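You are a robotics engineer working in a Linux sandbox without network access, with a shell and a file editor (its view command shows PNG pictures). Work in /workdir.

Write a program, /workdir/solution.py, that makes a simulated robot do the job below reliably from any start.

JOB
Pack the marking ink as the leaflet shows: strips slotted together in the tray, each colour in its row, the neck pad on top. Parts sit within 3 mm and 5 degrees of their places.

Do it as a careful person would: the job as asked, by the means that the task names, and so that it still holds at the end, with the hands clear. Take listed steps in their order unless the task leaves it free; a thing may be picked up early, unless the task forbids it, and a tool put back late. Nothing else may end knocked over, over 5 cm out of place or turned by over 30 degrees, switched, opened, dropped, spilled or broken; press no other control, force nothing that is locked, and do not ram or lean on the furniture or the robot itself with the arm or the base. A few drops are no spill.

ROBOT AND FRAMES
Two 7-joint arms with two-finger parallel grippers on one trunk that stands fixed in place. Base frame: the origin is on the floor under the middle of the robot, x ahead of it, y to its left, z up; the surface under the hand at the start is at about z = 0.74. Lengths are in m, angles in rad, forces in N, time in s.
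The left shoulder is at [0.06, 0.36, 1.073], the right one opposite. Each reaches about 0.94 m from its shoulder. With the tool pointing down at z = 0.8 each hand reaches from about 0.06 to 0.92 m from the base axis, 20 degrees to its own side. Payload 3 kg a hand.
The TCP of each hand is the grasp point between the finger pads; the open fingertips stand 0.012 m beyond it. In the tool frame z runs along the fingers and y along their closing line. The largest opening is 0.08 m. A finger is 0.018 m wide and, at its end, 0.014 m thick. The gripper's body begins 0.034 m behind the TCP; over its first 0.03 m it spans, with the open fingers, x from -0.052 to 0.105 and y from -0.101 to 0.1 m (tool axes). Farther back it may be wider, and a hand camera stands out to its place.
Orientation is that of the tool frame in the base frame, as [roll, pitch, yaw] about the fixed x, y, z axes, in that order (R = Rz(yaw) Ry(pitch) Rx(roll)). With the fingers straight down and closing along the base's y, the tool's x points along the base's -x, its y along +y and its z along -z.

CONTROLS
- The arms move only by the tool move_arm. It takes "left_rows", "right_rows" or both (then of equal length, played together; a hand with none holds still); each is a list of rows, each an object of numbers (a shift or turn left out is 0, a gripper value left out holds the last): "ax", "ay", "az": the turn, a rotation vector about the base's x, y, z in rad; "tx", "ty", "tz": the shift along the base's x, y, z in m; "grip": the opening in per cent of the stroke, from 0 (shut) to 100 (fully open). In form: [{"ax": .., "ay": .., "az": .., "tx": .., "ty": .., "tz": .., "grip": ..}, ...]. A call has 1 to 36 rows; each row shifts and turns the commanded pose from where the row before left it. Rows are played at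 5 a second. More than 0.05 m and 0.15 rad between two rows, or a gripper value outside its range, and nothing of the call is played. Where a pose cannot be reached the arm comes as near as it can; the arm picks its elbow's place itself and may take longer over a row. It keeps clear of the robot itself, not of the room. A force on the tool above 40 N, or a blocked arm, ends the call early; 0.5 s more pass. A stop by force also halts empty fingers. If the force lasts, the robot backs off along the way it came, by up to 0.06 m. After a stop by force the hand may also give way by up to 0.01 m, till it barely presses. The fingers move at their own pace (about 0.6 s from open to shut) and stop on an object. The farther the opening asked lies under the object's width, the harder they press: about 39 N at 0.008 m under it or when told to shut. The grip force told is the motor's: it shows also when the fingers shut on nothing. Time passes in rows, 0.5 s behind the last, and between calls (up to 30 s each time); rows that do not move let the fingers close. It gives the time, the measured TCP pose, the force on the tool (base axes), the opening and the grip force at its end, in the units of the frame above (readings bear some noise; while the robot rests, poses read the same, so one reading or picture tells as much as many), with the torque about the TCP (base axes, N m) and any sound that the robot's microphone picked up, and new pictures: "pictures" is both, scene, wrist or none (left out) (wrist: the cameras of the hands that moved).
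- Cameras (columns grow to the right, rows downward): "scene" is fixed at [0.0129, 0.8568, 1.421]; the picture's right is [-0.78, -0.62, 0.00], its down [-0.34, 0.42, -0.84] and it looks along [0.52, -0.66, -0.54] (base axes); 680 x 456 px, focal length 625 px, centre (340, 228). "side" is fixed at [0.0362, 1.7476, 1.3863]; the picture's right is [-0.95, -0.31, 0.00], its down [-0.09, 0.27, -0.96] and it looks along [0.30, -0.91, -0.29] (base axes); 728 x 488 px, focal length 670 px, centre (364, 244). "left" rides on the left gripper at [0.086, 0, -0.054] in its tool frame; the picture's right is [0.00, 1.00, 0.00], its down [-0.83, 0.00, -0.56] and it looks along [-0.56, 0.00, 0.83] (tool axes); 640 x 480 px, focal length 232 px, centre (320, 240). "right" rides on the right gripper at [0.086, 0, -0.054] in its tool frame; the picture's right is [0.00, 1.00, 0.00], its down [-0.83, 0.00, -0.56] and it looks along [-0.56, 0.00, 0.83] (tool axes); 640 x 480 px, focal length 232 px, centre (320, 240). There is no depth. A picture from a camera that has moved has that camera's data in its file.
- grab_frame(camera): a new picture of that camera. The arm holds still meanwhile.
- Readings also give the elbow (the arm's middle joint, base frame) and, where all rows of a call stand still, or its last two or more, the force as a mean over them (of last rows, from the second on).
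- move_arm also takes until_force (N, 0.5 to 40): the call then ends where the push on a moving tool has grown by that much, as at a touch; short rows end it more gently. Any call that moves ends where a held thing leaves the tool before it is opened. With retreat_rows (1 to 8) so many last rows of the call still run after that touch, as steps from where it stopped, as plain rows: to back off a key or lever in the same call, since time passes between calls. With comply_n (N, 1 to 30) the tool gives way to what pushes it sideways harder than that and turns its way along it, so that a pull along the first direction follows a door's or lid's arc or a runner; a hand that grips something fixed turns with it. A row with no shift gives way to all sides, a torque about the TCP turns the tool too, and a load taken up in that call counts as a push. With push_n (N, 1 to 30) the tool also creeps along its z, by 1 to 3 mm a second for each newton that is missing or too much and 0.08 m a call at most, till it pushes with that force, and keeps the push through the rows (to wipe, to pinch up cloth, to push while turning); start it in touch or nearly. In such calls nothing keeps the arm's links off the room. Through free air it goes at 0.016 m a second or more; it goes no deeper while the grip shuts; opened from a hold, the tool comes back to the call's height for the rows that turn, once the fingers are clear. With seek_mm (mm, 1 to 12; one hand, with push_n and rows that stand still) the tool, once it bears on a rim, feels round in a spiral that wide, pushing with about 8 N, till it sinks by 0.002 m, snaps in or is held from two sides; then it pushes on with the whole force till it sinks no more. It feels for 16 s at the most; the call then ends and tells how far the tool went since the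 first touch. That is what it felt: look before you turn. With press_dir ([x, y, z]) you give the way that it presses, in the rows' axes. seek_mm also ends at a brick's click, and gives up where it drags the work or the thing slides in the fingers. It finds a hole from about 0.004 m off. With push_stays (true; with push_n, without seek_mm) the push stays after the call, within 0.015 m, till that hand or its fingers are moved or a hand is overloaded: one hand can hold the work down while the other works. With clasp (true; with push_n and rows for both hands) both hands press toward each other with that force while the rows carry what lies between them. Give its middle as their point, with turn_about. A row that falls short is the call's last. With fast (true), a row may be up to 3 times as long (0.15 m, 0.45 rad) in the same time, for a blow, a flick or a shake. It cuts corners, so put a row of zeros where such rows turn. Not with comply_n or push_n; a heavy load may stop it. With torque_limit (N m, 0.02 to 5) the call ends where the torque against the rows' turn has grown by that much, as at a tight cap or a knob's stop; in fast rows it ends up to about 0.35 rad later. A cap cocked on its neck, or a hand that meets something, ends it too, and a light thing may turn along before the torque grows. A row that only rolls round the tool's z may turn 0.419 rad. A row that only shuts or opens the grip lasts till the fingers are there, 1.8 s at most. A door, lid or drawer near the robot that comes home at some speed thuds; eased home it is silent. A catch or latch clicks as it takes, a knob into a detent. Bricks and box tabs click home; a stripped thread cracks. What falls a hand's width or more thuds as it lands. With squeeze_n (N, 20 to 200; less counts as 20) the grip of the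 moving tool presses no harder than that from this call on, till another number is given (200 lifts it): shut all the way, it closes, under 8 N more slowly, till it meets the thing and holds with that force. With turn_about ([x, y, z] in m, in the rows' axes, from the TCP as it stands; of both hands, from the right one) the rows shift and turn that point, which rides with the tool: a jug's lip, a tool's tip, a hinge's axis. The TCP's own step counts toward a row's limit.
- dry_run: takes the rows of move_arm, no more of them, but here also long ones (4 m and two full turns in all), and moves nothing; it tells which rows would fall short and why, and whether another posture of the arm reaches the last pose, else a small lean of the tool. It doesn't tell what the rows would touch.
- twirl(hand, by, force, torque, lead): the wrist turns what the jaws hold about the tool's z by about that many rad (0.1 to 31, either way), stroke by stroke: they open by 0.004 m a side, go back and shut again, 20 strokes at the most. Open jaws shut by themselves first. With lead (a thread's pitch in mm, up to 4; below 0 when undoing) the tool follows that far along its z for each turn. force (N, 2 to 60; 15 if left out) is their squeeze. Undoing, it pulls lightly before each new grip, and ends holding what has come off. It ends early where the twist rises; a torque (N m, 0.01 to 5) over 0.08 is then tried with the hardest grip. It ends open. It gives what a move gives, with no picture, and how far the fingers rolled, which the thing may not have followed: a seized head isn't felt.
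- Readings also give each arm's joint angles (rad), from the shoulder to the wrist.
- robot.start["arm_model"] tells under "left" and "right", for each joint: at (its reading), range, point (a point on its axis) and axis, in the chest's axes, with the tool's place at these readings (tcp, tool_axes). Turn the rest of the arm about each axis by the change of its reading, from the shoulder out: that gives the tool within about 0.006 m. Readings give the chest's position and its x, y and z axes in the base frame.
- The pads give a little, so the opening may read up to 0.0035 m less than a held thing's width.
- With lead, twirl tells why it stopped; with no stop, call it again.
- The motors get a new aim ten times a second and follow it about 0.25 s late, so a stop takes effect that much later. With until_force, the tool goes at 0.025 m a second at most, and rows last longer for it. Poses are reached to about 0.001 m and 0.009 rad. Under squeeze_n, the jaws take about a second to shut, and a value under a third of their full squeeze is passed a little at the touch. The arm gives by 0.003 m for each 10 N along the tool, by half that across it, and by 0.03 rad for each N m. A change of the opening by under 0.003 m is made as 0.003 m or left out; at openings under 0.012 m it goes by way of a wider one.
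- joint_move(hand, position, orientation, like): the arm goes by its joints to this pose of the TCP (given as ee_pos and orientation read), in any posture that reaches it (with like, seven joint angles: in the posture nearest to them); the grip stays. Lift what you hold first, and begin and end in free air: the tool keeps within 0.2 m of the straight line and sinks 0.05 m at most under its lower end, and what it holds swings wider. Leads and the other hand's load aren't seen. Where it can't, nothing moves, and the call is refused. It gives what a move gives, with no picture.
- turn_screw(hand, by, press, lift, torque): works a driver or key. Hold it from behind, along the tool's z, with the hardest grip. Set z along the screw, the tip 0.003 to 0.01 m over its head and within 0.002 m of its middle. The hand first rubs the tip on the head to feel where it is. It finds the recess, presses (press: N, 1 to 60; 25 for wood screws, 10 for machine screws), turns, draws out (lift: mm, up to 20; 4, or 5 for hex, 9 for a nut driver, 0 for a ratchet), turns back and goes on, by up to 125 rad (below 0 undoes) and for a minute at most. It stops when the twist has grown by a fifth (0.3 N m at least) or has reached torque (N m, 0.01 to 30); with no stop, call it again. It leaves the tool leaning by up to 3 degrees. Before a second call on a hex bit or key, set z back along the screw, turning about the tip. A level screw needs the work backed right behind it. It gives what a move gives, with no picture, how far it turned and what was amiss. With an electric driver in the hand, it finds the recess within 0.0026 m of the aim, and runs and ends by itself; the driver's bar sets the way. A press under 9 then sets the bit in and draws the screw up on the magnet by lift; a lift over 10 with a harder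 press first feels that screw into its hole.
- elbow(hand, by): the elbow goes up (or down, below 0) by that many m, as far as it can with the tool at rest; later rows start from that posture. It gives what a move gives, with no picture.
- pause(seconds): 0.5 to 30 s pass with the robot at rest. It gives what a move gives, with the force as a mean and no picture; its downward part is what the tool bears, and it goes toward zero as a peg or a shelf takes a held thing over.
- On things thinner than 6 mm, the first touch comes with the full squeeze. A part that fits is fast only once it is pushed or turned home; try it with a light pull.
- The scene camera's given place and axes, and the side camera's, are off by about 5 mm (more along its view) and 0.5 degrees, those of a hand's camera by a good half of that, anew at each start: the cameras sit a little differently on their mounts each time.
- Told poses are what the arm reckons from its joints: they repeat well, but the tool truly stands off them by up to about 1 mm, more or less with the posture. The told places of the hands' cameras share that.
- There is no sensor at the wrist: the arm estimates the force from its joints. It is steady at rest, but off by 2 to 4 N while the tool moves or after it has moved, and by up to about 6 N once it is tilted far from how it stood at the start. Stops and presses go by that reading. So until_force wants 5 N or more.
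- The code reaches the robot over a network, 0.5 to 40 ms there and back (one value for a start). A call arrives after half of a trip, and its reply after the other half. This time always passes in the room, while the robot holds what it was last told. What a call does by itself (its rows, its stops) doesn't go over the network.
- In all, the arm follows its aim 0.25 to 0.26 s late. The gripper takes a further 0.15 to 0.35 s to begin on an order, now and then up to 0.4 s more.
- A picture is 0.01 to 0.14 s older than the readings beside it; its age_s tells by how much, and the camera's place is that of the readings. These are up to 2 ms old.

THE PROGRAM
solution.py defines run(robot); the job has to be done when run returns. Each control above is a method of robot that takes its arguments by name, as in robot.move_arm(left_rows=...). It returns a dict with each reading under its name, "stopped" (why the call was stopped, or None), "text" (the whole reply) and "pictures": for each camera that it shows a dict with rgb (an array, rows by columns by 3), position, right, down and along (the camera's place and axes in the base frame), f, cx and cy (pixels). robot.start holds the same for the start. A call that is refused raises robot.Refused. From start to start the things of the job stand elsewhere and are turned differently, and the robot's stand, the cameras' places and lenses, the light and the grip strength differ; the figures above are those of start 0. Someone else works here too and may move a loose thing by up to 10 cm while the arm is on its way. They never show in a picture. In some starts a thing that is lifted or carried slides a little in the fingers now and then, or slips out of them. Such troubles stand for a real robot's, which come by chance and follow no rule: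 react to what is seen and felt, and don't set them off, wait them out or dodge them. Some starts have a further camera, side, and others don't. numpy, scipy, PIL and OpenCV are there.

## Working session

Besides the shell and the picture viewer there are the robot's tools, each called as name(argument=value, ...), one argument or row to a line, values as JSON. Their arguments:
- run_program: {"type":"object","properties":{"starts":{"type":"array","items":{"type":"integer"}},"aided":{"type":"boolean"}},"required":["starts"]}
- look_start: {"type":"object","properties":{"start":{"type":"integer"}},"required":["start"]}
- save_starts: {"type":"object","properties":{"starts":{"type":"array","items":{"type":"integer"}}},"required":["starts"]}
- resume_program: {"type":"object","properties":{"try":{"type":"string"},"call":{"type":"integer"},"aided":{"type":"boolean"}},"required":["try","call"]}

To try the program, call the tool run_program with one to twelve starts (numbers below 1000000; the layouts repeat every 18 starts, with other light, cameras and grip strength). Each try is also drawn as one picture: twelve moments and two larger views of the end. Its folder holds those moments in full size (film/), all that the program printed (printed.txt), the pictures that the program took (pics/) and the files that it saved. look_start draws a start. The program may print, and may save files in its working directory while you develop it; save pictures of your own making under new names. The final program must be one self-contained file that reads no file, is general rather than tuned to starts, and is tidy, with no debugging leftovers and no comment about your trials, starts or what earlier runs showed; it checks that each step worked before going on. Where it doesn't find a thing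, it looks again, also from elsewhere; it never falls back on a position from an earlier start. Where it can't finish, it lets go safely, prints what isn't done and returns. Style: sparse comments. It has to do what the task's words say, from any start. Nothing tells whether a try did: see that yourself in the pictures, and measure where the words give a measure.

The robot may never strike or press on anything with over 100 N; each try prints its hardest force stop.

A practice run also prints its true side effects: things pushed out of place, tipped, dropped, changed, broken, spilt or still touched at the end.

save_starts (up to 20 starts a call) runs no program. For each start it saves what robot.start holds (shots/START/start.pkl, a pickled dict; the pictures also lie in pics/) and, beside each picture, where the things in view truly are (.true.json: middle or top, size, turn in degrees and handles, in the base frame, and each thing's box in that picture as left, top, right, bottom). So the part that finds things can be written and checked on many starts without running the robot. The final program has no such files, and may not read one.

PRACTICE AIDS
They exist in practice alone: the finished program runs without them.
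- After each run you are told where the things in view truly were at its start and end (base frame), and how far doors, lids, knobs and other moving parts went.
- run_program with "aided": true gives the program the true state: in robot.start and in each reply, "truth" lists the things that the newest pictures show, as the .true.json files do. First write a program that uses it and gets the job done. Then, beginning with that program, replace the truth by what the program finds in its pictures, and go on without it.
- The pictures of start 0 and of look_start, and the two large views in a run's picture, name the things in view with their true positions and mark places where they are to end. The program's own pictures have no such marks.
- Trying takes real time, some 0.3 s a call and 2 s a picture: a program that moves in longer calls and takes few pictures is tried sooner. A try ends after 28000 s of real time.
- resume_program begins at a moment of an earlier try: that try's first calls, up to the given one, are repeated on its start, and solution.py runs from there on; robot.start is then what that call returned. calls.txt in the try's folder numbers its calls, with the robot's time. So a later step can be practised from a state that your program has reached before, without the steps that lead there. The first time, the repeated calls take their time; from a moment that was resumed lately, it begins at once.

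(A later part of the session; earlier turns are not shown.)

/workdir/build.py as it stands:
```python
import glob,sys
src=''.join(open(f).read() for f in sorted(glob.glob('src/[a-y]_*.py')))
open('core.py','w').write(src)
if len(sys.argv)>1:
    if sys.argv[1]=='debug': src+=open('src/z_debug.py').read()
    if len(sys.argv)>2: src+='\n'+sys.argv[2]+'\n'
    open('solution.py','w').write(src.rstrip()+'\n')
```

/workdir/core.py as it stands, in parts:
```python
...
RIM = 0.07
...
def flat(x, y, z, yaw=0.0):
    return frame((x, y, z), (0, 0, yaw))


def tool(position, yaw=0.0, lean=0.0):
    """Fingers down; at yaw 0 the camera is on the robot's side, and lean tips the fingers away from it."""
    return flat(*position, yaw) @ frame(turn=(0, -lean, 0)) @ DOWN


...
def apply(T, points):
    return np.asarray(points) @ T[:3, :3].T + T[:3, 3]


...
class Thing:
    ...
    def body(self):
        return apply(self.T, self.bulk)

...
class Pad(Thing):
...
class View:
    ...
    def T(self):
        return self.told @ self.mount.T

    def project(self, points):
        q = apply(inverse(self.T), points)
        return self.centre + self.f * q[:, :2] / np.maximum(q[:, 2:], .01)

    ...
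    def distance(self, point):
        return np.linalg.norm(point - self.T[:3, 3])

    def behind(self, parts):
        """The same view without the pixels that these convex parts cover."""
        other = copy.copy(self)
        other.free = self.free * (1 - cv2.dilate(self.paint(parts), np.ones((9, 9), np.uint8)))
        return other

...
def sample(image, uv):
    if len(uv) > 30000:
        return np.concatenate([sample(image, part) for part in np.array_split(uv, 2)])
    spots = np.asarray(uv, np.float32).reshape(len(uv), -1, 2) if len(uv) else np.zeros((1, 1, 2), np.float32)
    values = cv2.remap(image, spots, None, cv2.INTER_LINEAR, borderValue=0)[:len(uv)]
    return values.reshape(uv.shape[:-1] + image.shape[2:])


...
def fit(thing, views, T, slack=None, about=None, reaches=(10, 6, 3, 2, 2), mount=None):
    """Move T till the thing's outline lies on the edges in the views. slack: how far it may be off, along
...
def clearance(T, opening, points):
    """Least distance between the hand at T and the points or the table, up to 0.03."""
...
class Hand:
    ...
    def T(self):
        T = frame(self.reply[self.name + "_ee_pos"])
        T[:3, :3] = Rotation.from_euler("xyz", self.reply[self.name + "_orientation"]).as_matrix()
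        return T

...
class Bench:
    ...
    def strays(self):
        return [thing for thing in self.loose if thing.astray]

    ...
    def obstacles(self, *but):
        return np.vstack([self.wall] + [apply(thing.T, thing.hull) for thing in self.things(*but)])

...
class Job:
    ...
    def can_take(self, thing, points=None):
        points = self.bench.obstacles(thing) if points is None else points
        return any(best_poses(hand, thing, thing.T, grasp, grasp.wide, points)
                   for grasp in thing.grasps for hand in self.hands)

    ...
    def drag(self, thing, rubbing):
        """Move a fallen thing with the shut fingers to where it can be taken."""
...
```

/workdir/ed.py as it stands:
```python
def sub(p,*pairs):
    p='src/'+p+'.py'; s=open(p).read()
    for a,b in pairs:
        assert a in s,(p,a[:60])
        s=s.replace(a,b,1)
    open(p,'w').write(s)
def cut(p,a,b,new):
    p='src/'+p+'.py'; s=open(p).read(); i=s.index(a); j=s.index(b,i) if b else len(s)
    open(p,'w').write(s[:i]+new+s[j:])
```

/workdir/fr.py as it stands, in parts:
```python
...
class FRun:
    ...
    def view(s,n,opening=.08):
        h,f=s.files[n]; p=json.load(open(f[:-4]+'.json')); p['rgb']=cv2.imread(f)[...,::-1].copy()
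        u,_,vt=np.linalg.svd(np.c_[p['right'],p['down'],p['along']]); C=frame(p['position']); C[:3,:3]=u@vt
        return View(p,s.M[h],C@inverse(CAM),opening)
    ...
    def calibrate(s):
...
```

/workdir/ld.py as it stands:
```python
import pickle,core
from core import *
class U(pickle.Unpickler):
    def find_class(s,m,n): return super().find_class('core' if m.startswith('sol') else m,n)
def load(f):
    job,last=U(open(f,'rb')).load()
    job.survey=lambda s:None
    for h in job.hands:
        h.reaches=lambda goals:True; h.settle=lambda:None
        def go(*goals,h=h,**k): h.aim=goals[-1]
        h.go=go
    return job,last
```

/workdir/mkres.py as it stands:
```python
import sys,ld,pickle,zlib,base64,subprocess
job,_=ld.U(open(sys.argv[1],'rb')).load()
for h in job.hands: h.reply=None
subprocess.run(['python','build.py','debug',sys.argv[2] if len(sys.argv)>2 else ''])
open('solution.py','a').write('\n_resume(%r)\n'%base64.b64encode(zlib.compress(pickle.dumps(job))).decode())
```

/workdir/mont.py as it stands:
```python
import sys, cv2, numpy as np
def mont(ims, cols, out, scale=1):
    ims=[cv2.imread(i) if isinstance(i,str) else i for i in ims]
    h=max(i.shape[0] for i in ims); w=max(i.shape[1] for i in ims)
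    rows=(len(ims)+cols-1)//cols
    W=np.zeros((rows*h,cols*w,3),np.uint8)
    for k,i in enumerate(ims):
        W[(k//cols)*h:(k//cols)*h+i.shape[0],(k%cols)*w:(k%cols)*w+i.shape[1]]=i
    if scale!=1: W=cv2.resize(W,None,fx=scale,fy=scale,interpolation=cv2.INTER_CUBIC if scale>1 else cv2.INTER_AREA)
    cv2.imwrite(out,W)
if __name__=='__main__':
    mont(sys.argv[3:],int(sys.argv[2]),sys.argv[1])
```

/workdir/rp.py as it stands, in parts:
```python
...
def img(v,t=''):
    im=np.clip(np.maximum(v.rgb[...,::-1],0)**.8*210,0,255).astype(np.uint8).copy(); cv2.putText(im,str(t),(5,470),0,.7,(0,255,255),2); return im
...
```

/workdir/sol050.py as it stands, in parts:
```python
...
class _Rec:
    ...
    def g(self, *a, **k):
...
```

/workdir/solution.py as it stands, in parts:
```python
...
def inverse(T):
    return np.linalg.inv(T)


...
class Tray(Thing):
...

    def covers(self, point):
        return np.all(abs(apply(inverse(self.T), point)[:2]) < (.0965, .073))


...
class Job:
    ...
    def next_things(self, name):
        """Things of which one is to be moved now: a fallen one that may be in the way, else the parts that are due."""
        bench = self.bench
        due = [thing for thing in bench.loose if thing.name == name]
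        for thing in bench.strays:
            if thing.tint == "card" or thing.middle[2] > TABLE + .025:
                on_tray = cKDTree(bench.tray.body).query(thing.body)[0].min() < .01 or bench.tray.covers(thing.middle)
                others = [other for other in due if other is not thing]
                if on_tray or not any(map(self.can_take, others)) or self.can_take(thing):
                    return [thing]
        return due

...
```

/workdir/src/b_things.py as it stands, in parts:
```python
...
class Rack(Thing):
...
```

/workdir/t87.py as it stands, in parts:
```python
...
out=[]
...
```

```bash
cd /workdir && cat > t115.py <<'E'
from ld import *
import sys
Hand.push=Hand.wipe=lambda *a:None
for f in sys.argv[1:]:
    job,_=load(f); B=job.bench
    if not hasattr(B,'wall'): B.wall=np.zeros((0,3))
    thing=B.strays[0]; out=[[ (s.name[:5],[np.allclose(s.slot,q) for q in Rack.slots].index(True)) for s in B.rack.strips]]
    def test():
        pts=B.obstacles(thing)
        c=max(clearance(thing.T@g.T,g.wide,pts) for g in thing.grasps)
        return round(c*1000),'take' if job.can_take(thing) else 'drag0' if job.drag(thing,0) else 'drag.4' if job.drag(thing,.4) else '-'
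    out.append(('as is',test()))
    P=B.pad.T; B.pad.T=None; out.append(('no pad',test())); B.pad.T=P
    B.rack.strips=[]; out.append(('no strips',test()))
    B.pad.T=None; out.append(('neither',test()))
    print(f,thing.name,out,flush=True)
E
(python t115.py /tmp/w5.pkl /tmp/w2.pkl > /tmp/o1 &  python t115.py /tmp/w1.pkl /tmp/w4.pkl > /tmp/o2; wait); cat /tmp/o1 /tmp/o2; grep -n "class Rack" -A28 src/b_things.py | cut -d- -f2-
```

```text
/tmp/w5.pkl short strip [[('short', 0), ('short', 1)], ('as is', (-12, '-')), ('no pad', (-12, 'drag.4')), ('no strips', (-12, 'drag.4')), ('neither', (-12, 'drag.4'))]
/tmp/w2.pkl long strip [[('short', 0), ('short', 1), ('short', 2)], ('as is', (-13, '-')), ('no pad', (-13, '-')), ('no strips', (15, 'take')), ('neither', (15, 'take'))]
/tmp/w1.pkl long strip [[('short', 0), ('short', 1), ('short', 2), ('long ', 4)], ('as is', (-11, '-')), ('no pad', (-11, '-')), ('no strips', (-7, '-')), ('neither', (-7, 'drag0'))]
/tmp/w4.pkl long strip [[('short', 0), ('short', 1), ('short', 2), ('long ', 4)], ('as is', (-12, '-')), ('no pad', (-12, '-')), ('no strips', (-9, 'drag0')), ('neither', (-9, 'drag0'))]
141:class Rack(Thing):
    name, tint = "strip rack", "brown"
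    yaws = np.radians(np.arange(0, 360, 3))
    turns = (0,)
    stand = [grid((-.0695, .0695), (-.1, .1), (0, .012))] + [
        grid((s * .0605, s * .0685), (-.1, .1), (0, .032)) for s in (-1, 1)]
    hull = np.vstack([border(.0685, .1, .032, .008), grid(np.linspace(-.05, .05, 7), np.linspace(-.1, .1, 13), [.012])])

    slots = [flat(0, .04 * k, .012) for k in range(-2, 3)]

    def __init__(self):
        self.strips = [Strip(k > 2, slot) for k, slot in enumerate(self.slots)]

    @property
    def vacant(self):
        return [self.T @ slot for slot in self.slots if all(apart(slot, strip.slot) > .01 for strip in self.strips)]

    @property
    def parts(self):
        return self.stand + [apply(strip.slot, strip.parts[0]) for strip in self.strips]

    @property
    def marks(self):
        return [("brown", border(.062, .094, .01, .03), 1), ("brown", border(.08, .112, .01, .03), -.7),
                ("rack", border(.064, .094, .03, .03), .5),
                ("tray", grid((-.04, 0, .04), (-.06, 0, .06), [.03]), -1)] + [
            ("card", apply(strip.slot, grid(np.linspace(-1, 1, 5) * (strip.half - .008), [0], [.058])), .14)
            for strip in self.strips]
```

```bash
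cd /workdir && cat > t116.py <<'E'
from ld import *
import sys
Hand.push=Hand.wipe=lambda *a:None
for f in sys.argv[1:]:
    job,_=load(f); B=job.bench
    if not hasattr(B,'wall'): B.wall=np.zeros((0,3))
    thing=B.strays[0]; out=[]; around=cKDTree(thing.body[:,:2])
    print([round(1000*around.query(apply(B.rack.T@q,B.rack.strips[0].hull)[:,:2])[0].min()) for q in Rack.slots])
    def test(): return 'take' if job.can_take(thing) else 'drag0' if job.drag(thing,0) else 'drag.4' if job.drag(thing,.4) else '-'
    B.rack.strips=B.rack.strips[:3]
    for slots in ((0,1,2),(1,2,4),(2,3,4)):
        for s,k in zip(B.rack.strips,slots): s.slot=Rack.slots[k]
        out.append((slots,test()))
    print(f,thing.name,out,flush=True)
E
(python t116.py /tmp/w3.pkl > /tmp/o1 &  python t116.py /tmp/w4.pkl > /tmp/o2; wait); cat /tmp/o1 /tmp/o2
```

```text
[8, 29, 50, 70, 91]
/tmp/w3.pkl long strip [((0, 1, 2), '-'), ((1, 2, 4), '-'), ((2, 3, 4), '-')]
[11, 29, 47, 65, 83]
/tmp/w4.pkl long strip [((0, 1, 2), '-'), ((1, 2, 4), '-'), ((2, 3, 4), '-')]
```

```bash
cd /workdir && python - <<'E'
from ed import *
sub('f_job',
('''                on_tray = cKDTree(bench.tray.body).query(thing.body)[0].min() < .01 or bench.tray.covers(thing.middle)
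                others = [other for other in due if other is not thing]
                if on_tray or not any''','''                others = [other for other in due if other is not thing]
                on_tray = any(bench.tray.covers(point, -.004) for point in thing.body)
                if on_tray or not any'''))
sub('b_things',('''    def covers(self, point):
        return np.all(abs(apply(inverse(self.T), point)[:2]) < (.0965, .073))''','''    def covers(self, point, margin=0.0):
        return np.all(abs(apply(inverse(self.T), point)[:2]) - margin < (.0965, .073))'''))
E
python mkres.py /tmp/w5.pkl "_UPTO=5"; cp solution.py sol051.py; sed -n '88,90p' runs/050_start440/calls.txt
```

```text
88 156.0 s dry_run
89 161.5 s move_arm
90 195.2 s move_arm
```

resume_program(
  try="050_start440",
  call=89,
  aided=true,
)

```text
start 440: the program ran to its end; ended at 640 s after 243 calls; force stops 0; side effects: none; picture: runs/051_start440/film.png
truly, at the start (base frame, m): bottle tray middle [0.559, 0.04, 0.775], turned -84.0 degrees; long strip middle [0.45, 0.26, 0.785], turned -85.0 degrees; long strip middle [0.49, 0.264, 0.785], turned -85.0 degrees; short strip middle [0.33, 0.249, 0.785], turned -85.0 degrees; short strip middle [0.37, 0.253, 0.785], turned -85.0 degrees; short strip middle [0.41, 0.256, 0.785], turned -85.0 degrees; black marking ink bottle middle [0.69, -0.083, 0.788], turned 157.0 degrees; black marking ink bottle middle [0.386, -0.1, 0.788], turned 170.0 degrees; black marking ink bottle middle [0.819, -0.193, 0.788], turned -3.0 degrees; blue marking ink bottle middle [0.574, -0.402, 0.788], turned -81.0 degrees; blue marking ink bottle middle [0.539, -0.179, 0.788], turned -70.0 degrees; blue marking ink bottle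 middle [0.42, -0.253, 0.788], turned 165.0 degrees; red marking ink bottle middle [0.537, -0.102, 0.788], turned -180.0 degrees; red marking ink bottle middle [0.624, -0.11, 0.788], turned 8.0 degrees; red marking ink bottle middle [0.464, -0.148, 0.788], turned 164.0 degrees; green marking ink bottle middle [0.741, -0.176, 0.788], turned 120.0 degrees
truly, at the end (base frame, m): bottle tray middle [0.561, 0.037, 0.775], turned -83.0 degrees; long strip middle [0.538, 0.034, 0.777], turned -83.0 degrees; long strip middle [0.584, 0.04, 0.777], turned -83.0 degrees; short strip middle [0.561, 0.037, 0.777], turned -173.0 degrees; short strip middle [0.555, 0.084, 0.777], turned -173.0 degrees; short strip middle [0.566, -0.01, 0.777], turned -173.0 degrees; black marking ink bottle middle [0.69, -0.083, 0.788], turned 157.0 degrees; black marking ink bottle middle [0.386, -0.1, 0.788], turned 170.0 degrees; black marking ink bottle middle [0.819, -0.193, 0.788], turned -3.0 degrees; blue marking ink bottle middle [0.574, -0.402, 0.788], turned -81.0 degrees; blue marking ink bottle middle [0.539, -0.179, 0.788], turned -70.0 degrees; blue marking ink bottle middle [0.42, -0.253, 0.788], turned 165.0 degrees; red marking ink bottle middle [0.537, -0.102, 0.788], turned -180.0 degrees; red marking ink bottle middle [0.624, -0.11, 0.788], turned 8.0 degrees; red marking ink bottle middle [0.464, -0.148, 0.788], turned 164.0 degrees; green marking ink bottle middle [0.741, -0.176, 0.788], turned 120.0 degrees
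```

```bash
cd /workdir && python build.py final && cp solution.py final_b.py && wc -l solution.py && awk 'length>120' solution.py | wc -l; grep -n -i "open(\|pickle\|truth\|debug\|trial\|start [0-9]\|TODO\|earlier\|import " solution.py; grep -n "print(" solution.py; python -m pyflakes solution.py 2>&1 | head; grep -n "^\s*#" solution.py | cut -c1-140; sed -n 1,32p solution.py
```

```text
1897 solution.py
0
2:import collections
3:import contextlib
4:import copy
5:import itertools
7:import cv2
8:import numpy as np
9:from scipy import ndimage
10:from scipy.spatial import Delaunay, cKDTree
11:from scipy.spatial.transform import Rotation
369:            print(f"A {self.name} stays {1000 * off:.1f} mm off its place.")
1887:                print("While clearing the hands:", trouble)
1896:        print(f"Stopped, since {trouble}. Not packed:", ", ".join(f"{count} x {name}" for name, count in left.items()))
python3.13: No module named pyflakes
31:# ---------------------------------------------------------------- geometry
109:# ---------------------------------------------------------------- the things
111:# The tool's pose in the thing's frame, its cost, and the openings: on the thing, to take it and to let it go.
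112:# Its use: "pack" serves for all, "stand" not in the tray, "hold" not for putting down, "lift" only for picking up.
187:    # By a flap, where the inner finger comes down between two caps; a little aside for a pad that lies off centre.
225:        # For a strip that has fallen: by its faces anywhere round its border, or else by both long edges.
285:    # By the cap, or last by the body. The steep leans are for far bottles and for those that lie.
372:# ---------------------------------------------------------------- seeing
717:# ---------------------------------------------------------------- the hands
956:# ---------------------------------------------------------------- what is where
1228:# ---------------------------------------------------------------- the job
1271:    # ---- moving about
1305:        # A loaded arm that has run into its joints' ends can't be unwound.
1324:    # ---- looking
1404:    # ---- planning
1481:    # ---- handling
1488:        # A single view places a fallen or half hidden card less well than the many that found it.
1599:            # A strip that has caught swings in the fingers; the other hand has to take it afresh.
1724:    # ---- things that no hand can take where they are
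1770:            # Without room behind it, a bottle is first rolled a little under the fingertips.
1797:    # ---- setbacks
"""Pack the marking ink: divider strips, bottles by colour, neck pad. Sees with the wrist cameras only."""
import collections
import contextlib
import copy
import itertools

import cv2
import numpy as np
from scipy import ndimage
from scipy.spatial import Delaunay, cKDTree
from scipy.spatial.transform import Rotation

TABLE = 0.74
PITCH = 0.047
RIM = 0.07
STRIP_HEIGHT = 0.066
BOTTLE_HEIGHT = 0.096
INKS = ("black", "blue", "red", "green")
PARTS = {"long strip": 2, "short strip": 3, **{ink + " bottle": 3 for ink in INKS}, "neck pad": 1}
DOWN = np.diag([-1.0, 1.0, -1.0, 1.0])


class Trouble(Exception):
    """A step did not work; it may be tried again."""


class Stuck(Trouble):
    """No way to go on is known."""


# ---------------------------------------------------------------- geometry
```

run_program(
  starts=[500,501,502,503,504,505,506,507,508,509],
)

```text
start 500: the program ran to its end; ended at 473 s after 276 calls; force stops 0; side effects: none; picture: runs/052_start500/film.png
truly, at the start (base frame, m): bottle tray middle [0.647, 0.095, 0.775], turned 83.0 degrees; long strip middle [0.663, 0.366, 0.785], turned -87.0 degrees; long strip middle [0.703, 0.369, 0.785], turned -87.0 degrees; short strip middle [0.543, 0.359, 0.785], turned -87.0 degrees; short strip middle [0.583, 0.362, 0.785], turned -87.0 degrees; short strip middle [0.623, 0.364, 0.785], turned -87.0 degrees; black marking ink bottle middle [0.555, -0.176, 0.788], turned -156.0 degrees; black marking ink bottle middle [0.45, -0.229, 0.788], turned -115.0 degrees; black marking ink bottle middle [0.778, -0.259, 0.788], turned 143.0 degrees; blue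 marking ink bottle middle [0.643, -0.171, 0.788], turned 143.0 degrees; blue marking ink bottle middle [0.349, -0.174, 0.788], turned 137.0 degrees; blue marking ink bottle middle [0.459, -0.148, 0.788], turned -112.0 degrees; red marking ink bottle middle [0.688, -0.259, 0.788], turned 69.0 degrees; red marking ink bottle middle [0.793, -0.064, 0.788], turned 26.0 degrees; red marking ink bottle middle [0.519, -0.313, 0.788], turned 58.0 degrees; green marking ink bottle middle [0.633, -0.05, 0.788], turned -169.0 degrees
truly, at the end (base frame, m): bottle tray middle [0.648, 0.094, 0.775], turned 82.0 degrees; long strip middle [0.625, 0.097, 0.777], turned -98.0 degrees; long strip middle [0.671, 0.091, 0.777], turned -98.0 degrees; short strip middle [0.654, 0.141, 0.777], turned -8.0 degrees; short strip middle [0.648, 0.094, 0.777], turned -8.0 degrees; short strip middle [0.641, 0.047, 0.777], turned 172.0 degrees; black marking ink bottle middle [0.705, 0.157, 0.792], turned -126.0 degrees; black marking ink bottle middle [0.658, 0.164, 0.792], turned -70.0 degrees; black marking ink bottle middle [0.611, 0.171, 0.792], turned 173.0 degrees; blue marking ink bottle middle [0.651, 0.118, 0.792], turned 165.0 degrees; blue marking ink bottle middle [0.698, 0.112, 0.792], turned 144.0 degrees; blue marking ink bottle middle [0.605, 0.124, 0.792], turned -97.0 degrees; red marking ink bottle middle [0.645, 0.072, 0.792], turned 99.0 degrees; red marking ink bottle middle [0.692, 0.065, 0.792], turned 41.0 degrees; red marking ink bottle middle [0.598, 0.077, 0.792], turned 88.0 degrees; green marking ink bottle middle [0.638, 0.024, 0.792], turned -161.0 degrees

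start 501: the program ran to its end; ended at 610 s after 324 calls; force stops 0; side effects: none; picture: runs/052_start501/film.png
truly, at the start (base frame, m): bottle tray middle [0.677, 0.136, 0.775], turned -178.0 degrees; long strip middle [0.656, 0.351, 0.785], turned -90.0 degrees; long strip middle [0.696, 0.351, 0.785], turned -90.0 degrees; short strip middle [0.536, 0.352, 0.785], turned -90.0 degrees; short strip middle [0.576, 0.351, 0.785], turned -90.0 degrees; short strip middle [0.616, 0.351, 0.785], turned -90.0 degrees; black marking ink bottle middle [0.824, -0.131, 0.788], turned 9.0 degrees; black marking ink bottle middle [0.66, -0.163, 0.788], turned -24.0 degrees; black marking ink bottle middle [0.719, -0.235, 0.788], turned -169.0 degrees; blue marking ink bottle middle [0.636, -0.071, 0.788], turned 86.0 degrees; blue marking ink bottle middle [0.821, -0.207, 0.788], turned -5.0 degrees; blue marking ink bottle middle [0.597, -0.382, 0.788], turned -20.0 degrees; red marking ink bottle middle [0.685, -0.359, 0.788], turned -62.0 degrees; red marking ink bottle middle [0.622, 0.001, 0.788], turned -103.0 degrees; red marking ink bottle middle [0.531, -0.247, 0.788], turned -144.0 degrees; green marking ink bottle middle [0.446, -0.106, 0.788], turned -14.0 degrees
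truly, at the end (base frame, m): bottle tray middle [0.679, 0.134, 0.775], turned -178.0 degrees; long strip middle [0.678, 0.157, 0.777], turned 2.0 degrees; long strip middle [0.68, 0.11, 0.777], turned 2.0 degrees; short strip middle [0.632, 0.132, 0.777], turned -88.0 degrees; short strip middle [0.679, 0.133, 0.777], turned -88.0 degrees; short strip middle [0.726, 0.135, 0.777], turned -88.0 degrees; black marking ink bottle middle [0.75, 0.136, 0.792], turned 42.0 degrees; black marking ink bottle middle [0.748, 0.182, 0.792], turned 0.0 degrees; black marking ink bottle middle [0.751, 0.088, 0.792], turned 21.0 degrees; blue marking ink bottle middle [0.703, 0.135, 0.792], turned 103.0 degrees; blue marking ink bottle middle [0.7, 0.181, 0.792], turned 50.0 degrees; blue marking ink bottle middle [0.704, 0.087, 0.792], turned 29.0 degrees; red marking ink bottle middle [0.657, 0.086, 0.792], turned -23.0 degrees; red marking ink bottle middle [0.654, 0.179, 0.792], turned -94.0 degrees; red marking ink bottle middle [0.656, 0.132, 0.792], turned 36.0 degrees; green marking ink bottle middle [0.611, 0.085, 0.792], turned 10.0 degrees

start 502: the program ran to its end; ended at 461 s after 273 calls; force stops 0; side effects: none; picture: runs/052_start502/film.png
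truly, at the start (base frame, m): bottle tray middle [0.648, -0.021, 0.775], turned -91.0 degrees; long strip middle [0.711, 0.324, 0.785], turned -69.0 degrees; long strip middle [0.749, 0.339, 0.785], turned -69.0 degrees; short strip middle [0.6, 0.28, 0.785], turned -69.0 degrees; short strip middle [0.637, 0.295, 0.785], turned -69.0 degrees; short strip middle [0.674, 0.309, 0.785], turned -69.0 degrees; black marking ink bottle middle [0.873, -0.199, 0.788], turned 76.0 degrees; black marking ink bottle middle [0.554, -0.271, 0.788], turned 98.0 degrees; black marking ink bottle middle [0.756, -0.419, 0.788], turned 171.0 degrees; blue marking ink bottle middle [0.643, -0.345, 0.788], turned -60.0 degrees; blue marking ink bottle middle [0.568, -0.338, 0.788], turned 49.0 degrees; blue marking ink bottle middle [0.505, -0.176, 0.788], turned -135.0 degrees; red marking ink bottle middle [0.801, -0.215, 0.788], turned 172.0 degrees; red marking ink bottle middle [0.733, -0.224, 0.788], turned -145.0 degrees; red marking ink bottle middle [0.465, -0.379, 0.788], turned 38.0 degrees; green marking ink bottle middle [0.438, -0.313, 0.788], turned 89.0 degrees
truly, at the end (base frame, m): bottle tray middle [0.65, -0.022, 0.775], turned -91.0 degrees; long strip middle [0.626, -0.021, 0.777], turned -91.0 degrees; long strip middle [0.673, -0.022, 0.777], turned -91.0 degrees; short strip middle [0.651, 0.025, 0.777], turned -1.0 degrees; short strip middle [0.65, -0.021, 0.777], turned -1.0 degrees; short strip middle [0.649, -0.069, 0.777], turned -1.0 degrees; black marking ink bottle middle [0.698, 0.048, 0.792], turned 45.0 degrees; black marking ink bottle middle [0.651, 0.049, 0.792], turned 127.0 degrees; black marking ink bottle middle [0.605, 0.05, 0.792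], turned -145.0 degrees; blue marking ink bottle middle [0.65, 0.002, 0.792], turned -16.0 degrees; blue marking ink bottle middle [0.698, 0.002, 0.792], turned 93.0 degrees; blue marking ink bottle middle [0.604, 0.003, 0.792], turned -113.0 degrees; red marking ink bottle middle [0.697, -0.046, 0.792], turned -152.0 degrees; red marking ink bottle middle [0.65, -0.044, 0.792], turned -115.0 degrees; red marking ink bottle middle [0.603, -0.044, 0.792], turned 82.0 degrees; green marking ink bottle middle [0.603, -0.09, 0.792], turned 125.0 degrees

start 503: the program ran to its end; ended at 503 s after 276 calls; force stops 0; side effects: none; picture: runs/052_start503/film.png
truly, at the start (base frame, m): bottle tray middle [0.66, 0.214, 0.775], turned -91.0 degrees; long strip middle [0.601, 0.436, 0.785], turned -100.0 degrees; long strip middle [0.64, 0.429, 0.785], turned -100.0 degrees; short strip middle [0.483, 0.456, 0.785], turned -100.0 degrees; short strip middle [0.522, 0.45, 0.785], turned -100.0 degrees; short strip middle [0.562, 0.443, 0.785], turned -100.0 degrees; black marking ink bottle middle [0.705, -0.111, 0.788], turned 89.0 degrees; black marking ink bottle middle [0.404, -0.297, 0.788], turned 150.0 degrees; black marking ink bottle middle [0.791, -0.009, 0.788], turned 154.0 degrees; blue marking ink bottle middle [0.634, -0.189, 0.788], turned -92.0 degrees; blue marking ink bottle middle [0.75, 0.061, 0.788], turned -58.0 degrees; blue marking ink bottle middle [0.372, -0.044, 0.788], turned 69.0 degrees; red marking ink bottle middle [0.768, -0.154, 0.788], turned -76.0 degrees; red marking ink bottle middle [0.671, 0.021, 0.788], turned -108.0 degrees; red marking ink bottle middle [0.465, -0.184, 0.788], turned -64.0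 degrees; green marking ink bottle middle [0.383, -0.21, 0.788], turned 67.0 degrees
truly, at the end (base frame, m): bottle tray middle [0.663, 0.212, 0.775], turned -91.0 degrees; long strip middle [0.64, 0.212, 0.777], turned 89.0 degrees; long strip middle [0.687, 0.211, 0.777], turned 89.0 degrees; short strip middle [0.664, 0.259, 0.777], turned 180.0 degrees; short strip middle [0.663, 0.212, 0.777], turned 180.0 degrees; short strip middle [0.663, 0.164, 0.777], turned 179.0 degrees; black marking ink bottle middle [0.664, 0.282, 0.792], turned 127.0 degrees; black marking ink bottle middle [0.617, 0.283, 0.792], turned -150.0 degrees; black marking ink bottle middle [0.711, 0.282, 0.792], turned -34.0 degrees; blue marking ink bottle middle [0.711, 0.234, 0.792], turned -92.0 degrees; blue marking ink bottle middle [0.664, 0.235, 0.792], turned -81.0 degrees; blue marking ink bottle middle [0.617, 0.235, 0.792], turned 76.0 degrees; red marking ink bottle middle [0.709, 0.188, 0.792], turned 29.0 degrees; red marking ink bottle middle [0.617, 0.189, 0.792], turned -124.0 degrees; red marking ink bottle middle [0.663, 0.189, 0.792], turned -57.0 degrees; green marking ink bottle middle [0.663, 0.141, 0.792], turned 81.0 degrees

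start 504: the program ran to its end; ended at 677 s after 354 calls; force stops 0; side effects: none; picture: runs/052_start504/film.png
truly, at the start (base frame, m): bottle tray middle [0.623, 0.145, 0.775], turned 7.0 degrees; long strip middle [0.591, 0.471, 0.785], turned -93.0 degrees; long strip middle [0.631, 0.469, 0.785], turned -93.0 degrees; short strip middle [0.471, 0.478, 0.785], turned -93.0 degrees; short strip middle [0.511, 0.476, 0.785], turned -93.0 degrees; short strip middle [0.551, 0.473, 0.785], turned -93.0 degrees; black marking ink bottle middle [0.359, -0.192, 0.788], turned 108.0 degrees; black marking ink bottle middle [0.641, -0.145, 0.788], turned 147.0 degrees; black marking ink bottle middle [0.541, -0.025, 0.788], turned 42.0 degrees; blue marking ink bottle middle [0.56, -0.262, 0.788], turned 59.0 degrees; blue marking ink bottle middle [0.434, -0.04, 0.788], turned 154.0 degrees; blue marking ink bottle middle [0.755, -0.304, 0.788], turned 13.0 degrees; red marking ink bottle middle [0.347, -0.057, 0.788], turned -23.0 degrees; red marking ink bottle middle [0.818, -0.098, 0.788], turned 54.0 degrees; red marking ink bottle middle [0.562, -0.11, 0.788], turned -119.0 degrees; green marking ink bottle middle [0.69, -0.242, 0.788], turned -178.0 degrees
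truly, at the end (base frame, m): bottle tray middle [0.625, 0.145, 0.775], turned 6.0 degrees; long strip middle [0.622, 0.168, 0.777], turned -173.0 degrees; long strip middle [0.627, 0.122, 0.777], turned -174.0 degrees; short strip middle [0.578, 0.14, 0.777], turned 96.0 degrees; short strip middle [0.624, 0.145, 0.777], turned 97.0 degrees; short strip middle [0.672, 0.151, 0.777], turned 96.0 degrees; black marking ink bottle middle [0.701, 0.105, 0.792], turned 145.0 degrees; black marking ink bottle middle [0.696, 0.153, 0.792], turned 130.0 degrees; black marking ink bottle middle [0.691, 0.199, 0.792], turned 63.0 degrees; blue marking ink bottle middle [0.654, 0.102, 0.792], turned 88.0 degrees; blue marking ink bottle middle [0.643, 0.194, 0.792], turned -177.0 degrees; blue marking ink bottle middle [0.646, 0.149, 0.792], turned 174.0 degrees; red marking ink bottle middle [0.607, 0.097, 0.792], turned -17.0 degrees; red marking ink bottle middle [0.596, 0.19, 0.792], turned 83.0 degrees; red marking ink bottle middle [0.602, 0.143, 0.792], turned -105.0 degrees; green marking ink bottle middle [0.55, 0.184, 0.792], turned -135.0 degrees

start 505: the program ran to its end; ended at 536 s after 307 calls; force stops 0; side effects: none; picture: runs/052_start505/film.png
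truly, at the start (base frame, m): bottle tray middle [0.534, 0.176, 0.775], turned 109.0 degrees; long strip middle [0.485, 0.413, 0.785], turned -99.0 degrees; long strip middle [0.524, 0.407, 0.785], turned -99.0 degrees; short strip middle [0.366, 0.432, 0.785], turned -99.0 degrees; short strip middle [0.406, 0.426, 0.785], turned -99.0 degrees; short strip middle [0.445, 0.419, 0.785], turned -99.0 degrees; black marking ink bottle middle [0.497, -0.114, 0.788], turned -147.0 degrees; black marking ink bottle middle [0.653, -0.106, 0.788], turned -15.0 degrees; black marking ink bottle middle [0.758, -0.188, 0.788], turned -43.0 degrees; blue marking ink bottle middle [0.641, -0.32, 0.788], turned -115.0 degrees; blue marking ink bottle middle [0.357, -0.202, 0.788], turned -44.0 degrees; blue marking ink bottle middle [0.508, -0.214, 0.788], turned -109.0 degrees; red marking ink bottle middle [0.251, -0.143, 0.788], turned -19.0 degrees; red marking ink bottle middle [0.496, -0.021, 0.788], turned -143.0 degrees; red marking ink bottle middle [0.346, -0.101, 0.788], turned -117.0 degrees; green marking ink bottle middle [0.569, -0.064, 0.788], turned 81.0 degrees
truly, at the end (base frame, m): bottle tray middle [0.536, 0.174, 0.775], turned 109.0 degrees; long strip middle [0.514, 0.167, 0.777], turned 109.0 degrees; long strip middle [0.558, 0.182, 0.777], turned 109.0 degrees; short strip middle [0.551, 0.13, 0.777], turned -161.0 degrees; short strip middle [0.536, 0.174, 0.777], turned -161.0 degrees; short strip middle [0.521, 0.218, 0.777], turned -161.0 degrees; black marking ink bottle middle [0.469, 0.226, 0.792], turned -121.0 degrees; black marking ink bottle middle [0.557, 0.255, 0.792], turned 12.0 degrees; black marking ink bottle middle [0.512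, 0.242, 0.792], turned -2.0 degrees; blue marking ink bottle middle [0.528, 0.197, 0.792], turned -58.0 degrees; blue marking ink bottle middle [0.572, 0.212, 0.792], turned -10.0 degrees; blue marking ink bottle middle [0.484, 0.182, 0.792], turned -60.0 degrees; red marking ink bottle middle [0.543, 0.153, 0.792], turned 22.0 degrees; red marking ink bottle middle [0.586, 0.167, 0.792], turned -132.0 degrees; red marking ink bottle middle [0.499, 0.136, 0.792], turned -83.0 degrees; green marking ink bottle middle [0.558, 0.107, 0.792], turned 92.0 degrees

start 506: the program ran to its end; ended at 524 s after 289 calls; force stops 0; side effects: none; picture: runs/052_start506/film.png
truly, at the start (base frame, m): bottle tray middle [0.733, 0.082, 0.775], turned -87.0 degrees; long strip middle [0.775, 0.384, 0.785], turned -85.0 degrees; long strip middle [0.815, 0.387, 0.785], turned -85.0 degrees; short strip middle [0.656, 0.373, 0.785], turned -85.0 degrees; short strip middle [0.696, 0.377, 0.785], turned -85.0 degrees; short strip middle [0.736, 0.38, 0.785], turned -85.0 degrees; black marking ink bottle middle [0.466, -0.072, 0.788], turned -43.0 degrees; black marking ink bottle middle [0.763, -0.214, 0.788], turned -179.0 degrees; black marking ink bottle middle [0.476, -0.171, 0.788], turned 8.0 degrees; blue marking ink bottle middle [0.853, 0.051, 0.788], turned 23.0 degrees; blue marking ink bottle middle [0.531, 0.012, 0.788], turned -134.0 degrees; blue marking ink bottle middle [0.567, -0.246, 0.788], turned -170.0 degrees; red marking ink bottle middle [0.668, -0.092, 0.788], turned 23.0 degrees; red marking ink bottle middle [0.593, -0.121, 0.788], turned 21.0 degrees; red marking ink bottle middle [0.918, -0.154, 0.788], turned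 88.0 degrees; green marking ink bottle middle [0.665, -0.171, 0.788], turned -39.0 degrees
truly, at the end (base frame, m): bottle tray middle [0.733, 0.081, 0.775], turned -87.0 degrees; long strip middle [0.71, 0.079, 0.777], turned -87.0 degrees; long strip middle [0.756, 0.082, 0.777], turned -87.0 degrees; short strip middle [0.731, 0.127, 0.777], turned 3.0 degrees; short strip middle [0.733, 0.08, 0.777], turned 3.0 degrees; short strip middle [0.735, 0.033, 0.777], turned 3.0 degrees; black marking ink bottle middle [0.729, 0.152, 0.792], turned -17.0 degrees; black marking ink bottle middle [0.777, 0.154, 0.792], turned -116.0 degrees; black marking ink bottle middle [0.683, 0.149, 0.792], turned 41.0 degrees; blue marking ink bottle middle [0.732, 0.105, 0.792], turned 86.0 degrees; blue marking ink bottle middle [0.685, 0.101, 0.792], turned -138.0 degrees; blue marking ink bottle middle [0.779, 0.106, 0.792], turned -168.0 degrees; red marking ink bottle middle [0.734, 0.057, 0.792], turned 18.0 degrees; red marking ink bottle middle [0.687, 0.054, 0.792], turned 24.0 degrees; red marking ink bottle middle [0.783, 0.059, 0.792], turned 106.0 degrees; green marking ink bottle middle [0.737, 0.01, 0.792], turned -6.0 degrees

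start 507: the program ran to its end; ended at 519 s after 288 calls; force stops 0; side effects: none; picture: runs/052_start507/film.png
truly, at the start (base frame, m): bottle tray middle [0.747, 0.009, 0.775], turned 91.0 degrees; long strip middle [0.756, 0.256, 0.785], turned -101.0 degrees; long strip middle [0.795, 0.248, 0.785], turned -101.0 degrees; short strip middle [0.638, 0.278, 0.785], turned -101.0 degrees; short strip middle [0.677, 0.271, 0.785], turned -101.0 degrees; short strip middle [0.717, 0.263, 0.785], turned -101.0 degrees; black marking ink bottle middle [0.819, -0.318, 0.788], turned 95.0 degrees; black marking ink bottle middle [0.468, -0.313, 0.788], turned -71.0 degrees; black marking ink bottle middle [0.663, -0.312, 0.788], turned 111.0 degrees; blue marking ink bottle middle [0.754, -0.222, 0.788], turned -138.0 degrees; blue marking ink bottle middle [0.682, -0.395, 0.788], turned -55.0 degrees; blue marking ink bottle middle [0.441, -0.146, 0.788], turned 95.0 degrees; red marking ink bottle middle [0.585, -0.16, 0.788], turned 175.0 degrees; red marking ink bottle middle [0.515, -0.155, 0.788], turned 156.0 degrees; red marking ink bottle middle [0.416, -0.233, 0.788], turned 112.0 degrees; green marking ink bottle middle [0.825, -0.235, 0.788], turned 32.0 degrees
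truly, at the end (base frame, m): bottle tray middle [0.749, 0.008, 0.775], turned 92.0 degrees; long strip middle [0.773, 0.008, 0.777], turned -88.0 degrees; long strip middle [0.726, 0.007, 0.777], turned -88.0 degrees; short strip middle [0.75, -0.04, 0.777], turned 2.0 degrees; short strip middle [0.749, 0.007, 0.777], turned 2.0 degrees; short strip middle [0.747, 0.055, 0.777], turned 2.0 degrees; black marking ink bottle middle [0.794, 0.08, 0.792], turned -170.0 degrees; black marking ink bottle middle [0.7, 0.077, 0.792], turned -47.0 degrees; black marking ink bottle middle [0.746, 0.078, 0.792], turned -60.0 degrees; blue marking ink bottle middle [0.796, 0.032, 0.792], turned -25.0 degrees; blue marking ink bottle middle [0.748, 0.032, 0.792], turned -8.0 degrees; blue marking ink bottle middle [0.701, 0.03, 0.792], turned 112.0 degrees; red marking ink bottle middle [0.702, -0.018, 0.792], turned -161.0 degrees; red marking ink bottle middle [0.749, -0.016, 0.792], turned -180.0 degrees; red marking ink bottle middle [0.797, -0.014, 0.792], turned 136.0 degrees; green marking ink bottle middle [0.799, -0.062, 0.792], turned 71.0 degrees

start 508: the program ran to its end; ended at 619 s after 335 calls; force stops 0; side effects: none; picture: runs/052_start508/film.png
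truly, at the start (base frame, m): bottle tray middle [0.557, -0.044, 0.775], turned -84.0 degrees; long strip middle [0.451, 0.238, 0.785], turned -63.0 degrees; long strip middle [0.487, 0.256, 0.785], turned -63.0 degrees; short strip middle [0.344, 0.184, 0.785], turned -63.0 degrees; short strip middle [0.379, 0.202, 0.785], turned -63.0 degrees; short strip middle [0.415, 0.22, 0.785], turned -63.0 degrees; black marking ink bottle middle [0.688, -0.032, 0.788], turned -136.0 degrees; black marking ink bottle middle [0.516, -0.275, 0.788], turned 121.0 degrees; black marking ink bottle middle [0.62, -0.207, 0.788], turned -74.0 degrees; blue marking ink bottle middle [0.68, -0.117, 0.788], turned -78.0 degrees; blue marking ink bottle middle [0.512, -0.349, 0.788], turned -15.0 degrees; blue marking ink bottle middle [0.549, -0.205, 0.788], turned 22.0 degrees; red marking ink bottle middle [0.629, -0.449, 0.788], turned -136.0 degrees; red marking ink bottle middle [0.44, -0.301, 0.788], turned -5.0 degrees; red marking ink bottle middle [0.447, -0.417, 0.788], turned 86.0 degrees; green marking ink bottle middle [0.691, -0.201, 0.788], turned -10.0 degrees
truly, at the end (base frame, m): bottle tray middle [0.558, -0.044, 0.775], turned -83.0 degrees; long strip middle [0.535, -0.047, 0.777], turned -83.0 degrees; long strip middle [0.582, -0.041, 0.777], turned -83.0 degrees; short strip middle [0.564, -0.091, 0.777], turned 6.0 degrees; short strip middle [0.553, 0.002, 0.777], turned 7.0 degrees; short strip middle [0.558, -0.044, 0.777], turned 7.0 degrees; black marking ink bottle middle [0.599, 0.03, 0.792], turned -137.0 degrees; black marking ink bottle middle [0.504, 0.021, 0.792], turned 126.0 degrees; black marking ink bottle middle [0.55, 0.025,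 0.792], turned -52.0 degrees; blue marking ink bottle middle [0.51, -0.027, 0.792], turned -49.0 degrees; blue marking ink bottle middle [0.557, -0.021, 0.792], turned 37.0 degrees; blue marking ink bottle middle [0.601, -0.015, 0.792], turned -17.0 degrees; red marking ink bottle middle [0.562, -0.067, 0.792], turned -77.0 degrees; red marking ink bottle middle [0.609, -0.061, 0.792], turned 38.0 degrees; red marking ink bottle middle [0.514, -0.073, 0.792], turned 145.0 degrees; green marking ink bottle middle [0.52, -0.119, 0.792], turned 27.0 degrees

start 509: the program ran to its end; ended at 606 s after 342 calls; force stops 0; side effects: none; picture: runs/052_start509/film.png
truly, at the start (base frame, m): bottle tray middle [0.676, 0.04, 0.775], turned 96.0 degrees; long strip middle [0.697, 0.312, 0.785], turned -67.0 degrees; long strip middle [0.734, 0.327, 0.785], turned -67.0 degrees; short strip middle [0.586, 0.266, 0.785], turned -67.0 degrees; short strip middle [0.623, 0.281, 0.785], turned -67.0 degrees; short strip middle [0.66, 0.296, 0.785], turned -67.0 degrees; black marking ink bottle middle [0.645, -0.133, 0.788], turned 112.0 degrees; black marking ink bottle middle [0.67, -0.319, 0.788], turned -17.0 degrees; black marking ink bottle middle [0.853, -0.301, 0.788], turned -100.0 degrees; blue marking ink bottle middle [0.755, -0.155, 0.788], turned -22.0 degrees; blue marking ink bottle middle [0.737, -0.427, 0.788], turned 49.0 degrees; blue marking ink bottle middle [0.402, -0.139, 0.788], turned 113.0 degrees; red marking ink bottle middle [0.577, -0.195, 0.788], turned -2.0 degrees; red marking ink bottle middle [0.443, -0.336, 0.788], turned -72.0 degrees; red marking ink bottle middle [0.573, -0.332, 0.788], turned -129.0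 degrees; green marking ink bottle middle [0.59, -0.451, 0.788], turned -103.0 degrees
truly, at the end (base frame, m): bottle tray middle [0.68, 0.04, 0.775], turned 96.0 degrees; long strip middle [0.657, 0.036, 0.777], turned -84.0 degrees; long strip middle [0.704, 0.042, 0.777], turned -84.0 degrees; short strip middle [0.676, 0.086, 0.777], turned 7.0 degrees; short strip middle [0.68, 0.039, 0.777], turned 6.0 degrees; short strip middle [0.686, -0.008, 0.777], turned 6.0 degrees; black marking ink bottle middle [0.626, 0.105, 0.792], turned 125.0 degrees; black marking ink bottle middle [0.673, 0.109, 0.792], turned 20.0 degrees; black marking ink bottle middle [0.72, 0.114, 0.792], turned -49.0 degrees; blue marking ink bottle middle [0.631, 0.058, 0.792], turned 15.0 degrees; blue marking ink bottle middle [0.679, 0.062, 0.792], turned 108.0 degrees; blue marking ink bottle middle [0.724, 0.068, 0.792], turned 127.0 degrees; red marking ink bottle middle [0.637, 0.012, 0.792], turned 4.0 degrees; red marking ink bottle middle [0.73, 0.022, 0.792], turned -22.0 degrees; red marking ink bottle middle [0.682, 0.017, 0.792], turned -78.0 degrees; green marking ink bottle middle [0.736, -0.026, 0.792], turned -44.0 degrees
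```

```bash
cd /workdir && ls runs/052_start500 runs/052_start500/film | tr '\n' ' '; echo; cat runs/052_*/printed.txt | wc -c; cat t100.py; python t100.py 'runs/052_*'
```

```text
runs/052_start500: calls.txt film film.png pics printed.txt solution.py  runs/052_start500/film: 00_0s.png 01_24s.png 02_53s.png 03_76s.png 04_101s.png 05_129s.png 06_158s.png 07_199s.png 08_251s.png 09_315s.png 10_389s.png 11_473s.png 
0
from fr import *
import sys
def last(R,upto=None):
    ns=[n for n in R.files if not upto or n<=upto]; out=[]
    for n in ns[::-1]:
        v=R.view(n)
        if v.tool[2,3]<.9: break
        out.append(v)
    return out[::-1]
for dd in sorted(glob.glob(sys.argv[1])):
    dd=dd.split('/')[-1]; R=FRun(dd); tray=R.calibrate(); views=last(R,449 if dd=='042_start311' else None)
    pad=Pad(); pad.T=tray.T@flat(0,0,RIM)
    for _ in range(2):
        base=fit(tray,[v.behind([pad.body]) for v in views],tray.T); tray.T=base.T; pad.T=tray.T@flat(0,0,RIM)
    top=fit(pad,views,pad.T,reaches=(8,5,3,2,2)); rel=inverse(base.T)@top.T
    print(dd,len(views),f'tray s{base.share:.2f} pad s{top.share:.2f}','off',(1000*(top.T-base.T)[:2,3]).round(1),'rel',(1000*rel[:2,3]).round(1),round(np.degrees(heading(rel)),1),round(1000*apart(top.T,base.T@flat(0,0,RIM)),1))
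052_start500 9 tray s0.98 pad s0.55 off [0.5 0.2] rel [ 0.3 -0.4] -0.2 0.5
052_start501 9 tray s0.93 pad s0.74 off [ 0.  -0.6] rel [ 0.  -0.6] 0.3 0.6
052_start502 9 tray s1.00 pad s0.58 off [ 1. -0.] rel [-0. -1.] -0.4 1.0
052_start503 10 tray s1.00 pad s0.66 off [-0.   0.3] rel [0.3 0. ] -0.0 0.3
052_start504 10 tray s1.00 pad s0.60 off [ 0.  -0.5] rel [-0.  -0.5] -0.1 0.5
052_start505 10 tray s0.89 pad s0.69 off [-0.6  0. ] rel [0.2 0.6] 0.1 0.6
052_start506 9 tray s0.96 pad s0.54 off [0.9 0.1] rel [ 0.  -0.9] -0.1 0.9
052_start507 8 tray s1.00 pad s0.71 off [-0. -0.] rel [-0.  0.] 0.2 0.0
052_start508 10 tray s1.00 pad s0.63 off [-0.2  0.3] rel [0.3 0.2] -0.1 0.4
052_start509 9 tray s1.00 pad s0.62 off [0.7 0.1] rel [ 0.  -0.8] 0.1 0.8
```

```bash
cd /workdir && cat > chk.py <<'E'
import numpy as np,sys
# per start: tray x y yaw | 5 strips x y | 10 bottles x y (mm, from the truth lists)
for line in open(sys.argv[1]):
    v=np.array(line.split(),float); n,c,yaw=int(v[0]),v[1:3],v[3]; P=v[4:].reshape(-1,2)-c
    a=np.radians(yaw); Q=P@np.array([[np.cos(a),-np.sin(a)],[np.sin(a),np.cos(a)]]); Q*=-np.sign(Q[5,0])
    rows=np.repeat([-70.5,-23.5,23.5,70.5],3)[:10]
    G=np.r_[[(0,23.5*np.sign(y)) for y in Q[:2,1]],[(47*round(x/47),0) for x in Q[2:5,0]],np.c_[rows,47*np.round(Q[5:,1]/47)]]
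    e=np.linalg.norm(Q-G,axis=1); print(n,'strips %.1f bottles %.1f'%(e[:5].max(),e[5:].max()),'distinct',len({tuple(g) for g in G}))
E
cat > d052.txt <<'E'
500 648 94 82 625 97 671 91 654 141 648 94 641 47 705 157 658 164 611 171 651 118 698 112 605 124 645 72 692 65 598 77 638 24
501 679 134 -178 678 157 680 110 632 132 679 133 726 135 750 136 748 182 751 88 703 135 700 181 704 87 657 86 654 179 656 132 611 85
502 650 -22 -91 626 -21 673 -22 651 25 650 -21 649 -69 698 48 651 49 605 50 650 2 698 2 604 3 697 -46 650 -44 603 -44 603 -90
503 663 212 -91 640 212 687 211 664 259 663 212 663 164 664 282 617 283 711 282 711 234 664 235 617 235 709 188 617 189 663 189 663 141
504 625 145 6 622 168 627 122 578 140 624 145 672 151 701 105 696 153 691 199 654 102 643 194 646 149 607 97 596 190 602 143 550 184
505 536 174 109 514 167 558 182 551 130 536 174 521 218 469 226 557 255 512 242 528 197 572 212 484 182 543 153 586 167 499 136 558 107
506 733 81 -87 710 79 756 82 731 127 733 80 735 33 729 152 777 154 683 149 732 105 685 101 779 106 734 57 687 54 783 59 737 10
507 749 8 92 773 8 726 7 750 -40 749 7 747 55 794 80 700 77 746 78 796 32 748 32 701 30 702 -18 749 -16 797 -14 799 -62
508 558 -44 -83 535 -47 582 -41 564 -91 553 2 558 -44 599 30 504 21 550 25 510 -27 557 -21 601 -15 562 -67 609 -61 514 -73 520 -119
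509 680 40 96 657 36 704 42 676 86 680 39 686 -8 626 105 673 109 720 114 631 58 679 62 724 68 637 12 730 22 682 17 736 -26
E
python chk.py d052.txt
cat > t117.py <<'E'
from fr import *
from mont import mont
import sys
ims=[]
for dd in sorted(glob.glob(sys.argv[1])):
    dd=dd.split('/')[-1]; R=FRun(dd); tray=R.calibrate(); views=[]
    for n in list(R.files)[::-1]:
        v=R.view(n)
        if v.tool[2,3]<.9: break
        views.append(v)
    pad=Pad(); pad.T=tray.T@flat(0,0,RIM)
    for _ in range(2):
        tray.T=fit(tray,[v.behind([pad.body]) for v in views],tray.T).T; pad.T=tray.T@flat(0,0,RIM)
    pts=apply(tray.T,tray.hull)
    v=max(views,key=lambda v:sample(v.free,v.project(pts)).mean()+.3*(v.T[2,3]-.81)/v.distance(pad.middle))
    uv=v.project(pts); c=(uv.min(0)+uv.max(0))/2; r=int((uv.max(0)-uv.min(0)).max()/2)+22
    im=cv2.getRectSubPix(img(v),(2*r,2*r),tuple(map(float,c))); im=cv2.resize(im,(360,360),interpolation=cv2.INTER_CUBIC)
    cv2.putText(im,dd[-3:],(5,25),0,.8,(255,0,255),2); ims.append(im)
mont(ims,5 if len(ims)<11 else 6,'v/a.png')
E
python t117.py 'runs/052_*'
```

```text
500 strips 0.7 bottles 1.3 distinct 15
501 strips 1.0 bottles 1.5 distinct 15
502 strips 1.0 bottles 2.1 distinct 15
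503 strips 1.3 bottles 1.4 distinct 15
504 strips 1.1 bottles 2.8 distinct 15
505 strips 0.7 bottles 2.1 distinct 15
506 strips 1.2 bottles 2.1 distinct 15
507 strips 1.2 bottles 1.4 distinct 15
508 strips 1.0 bottles 3.4 distinct 15
509 strips 1.7 bottles 2.1 distinct 15
```

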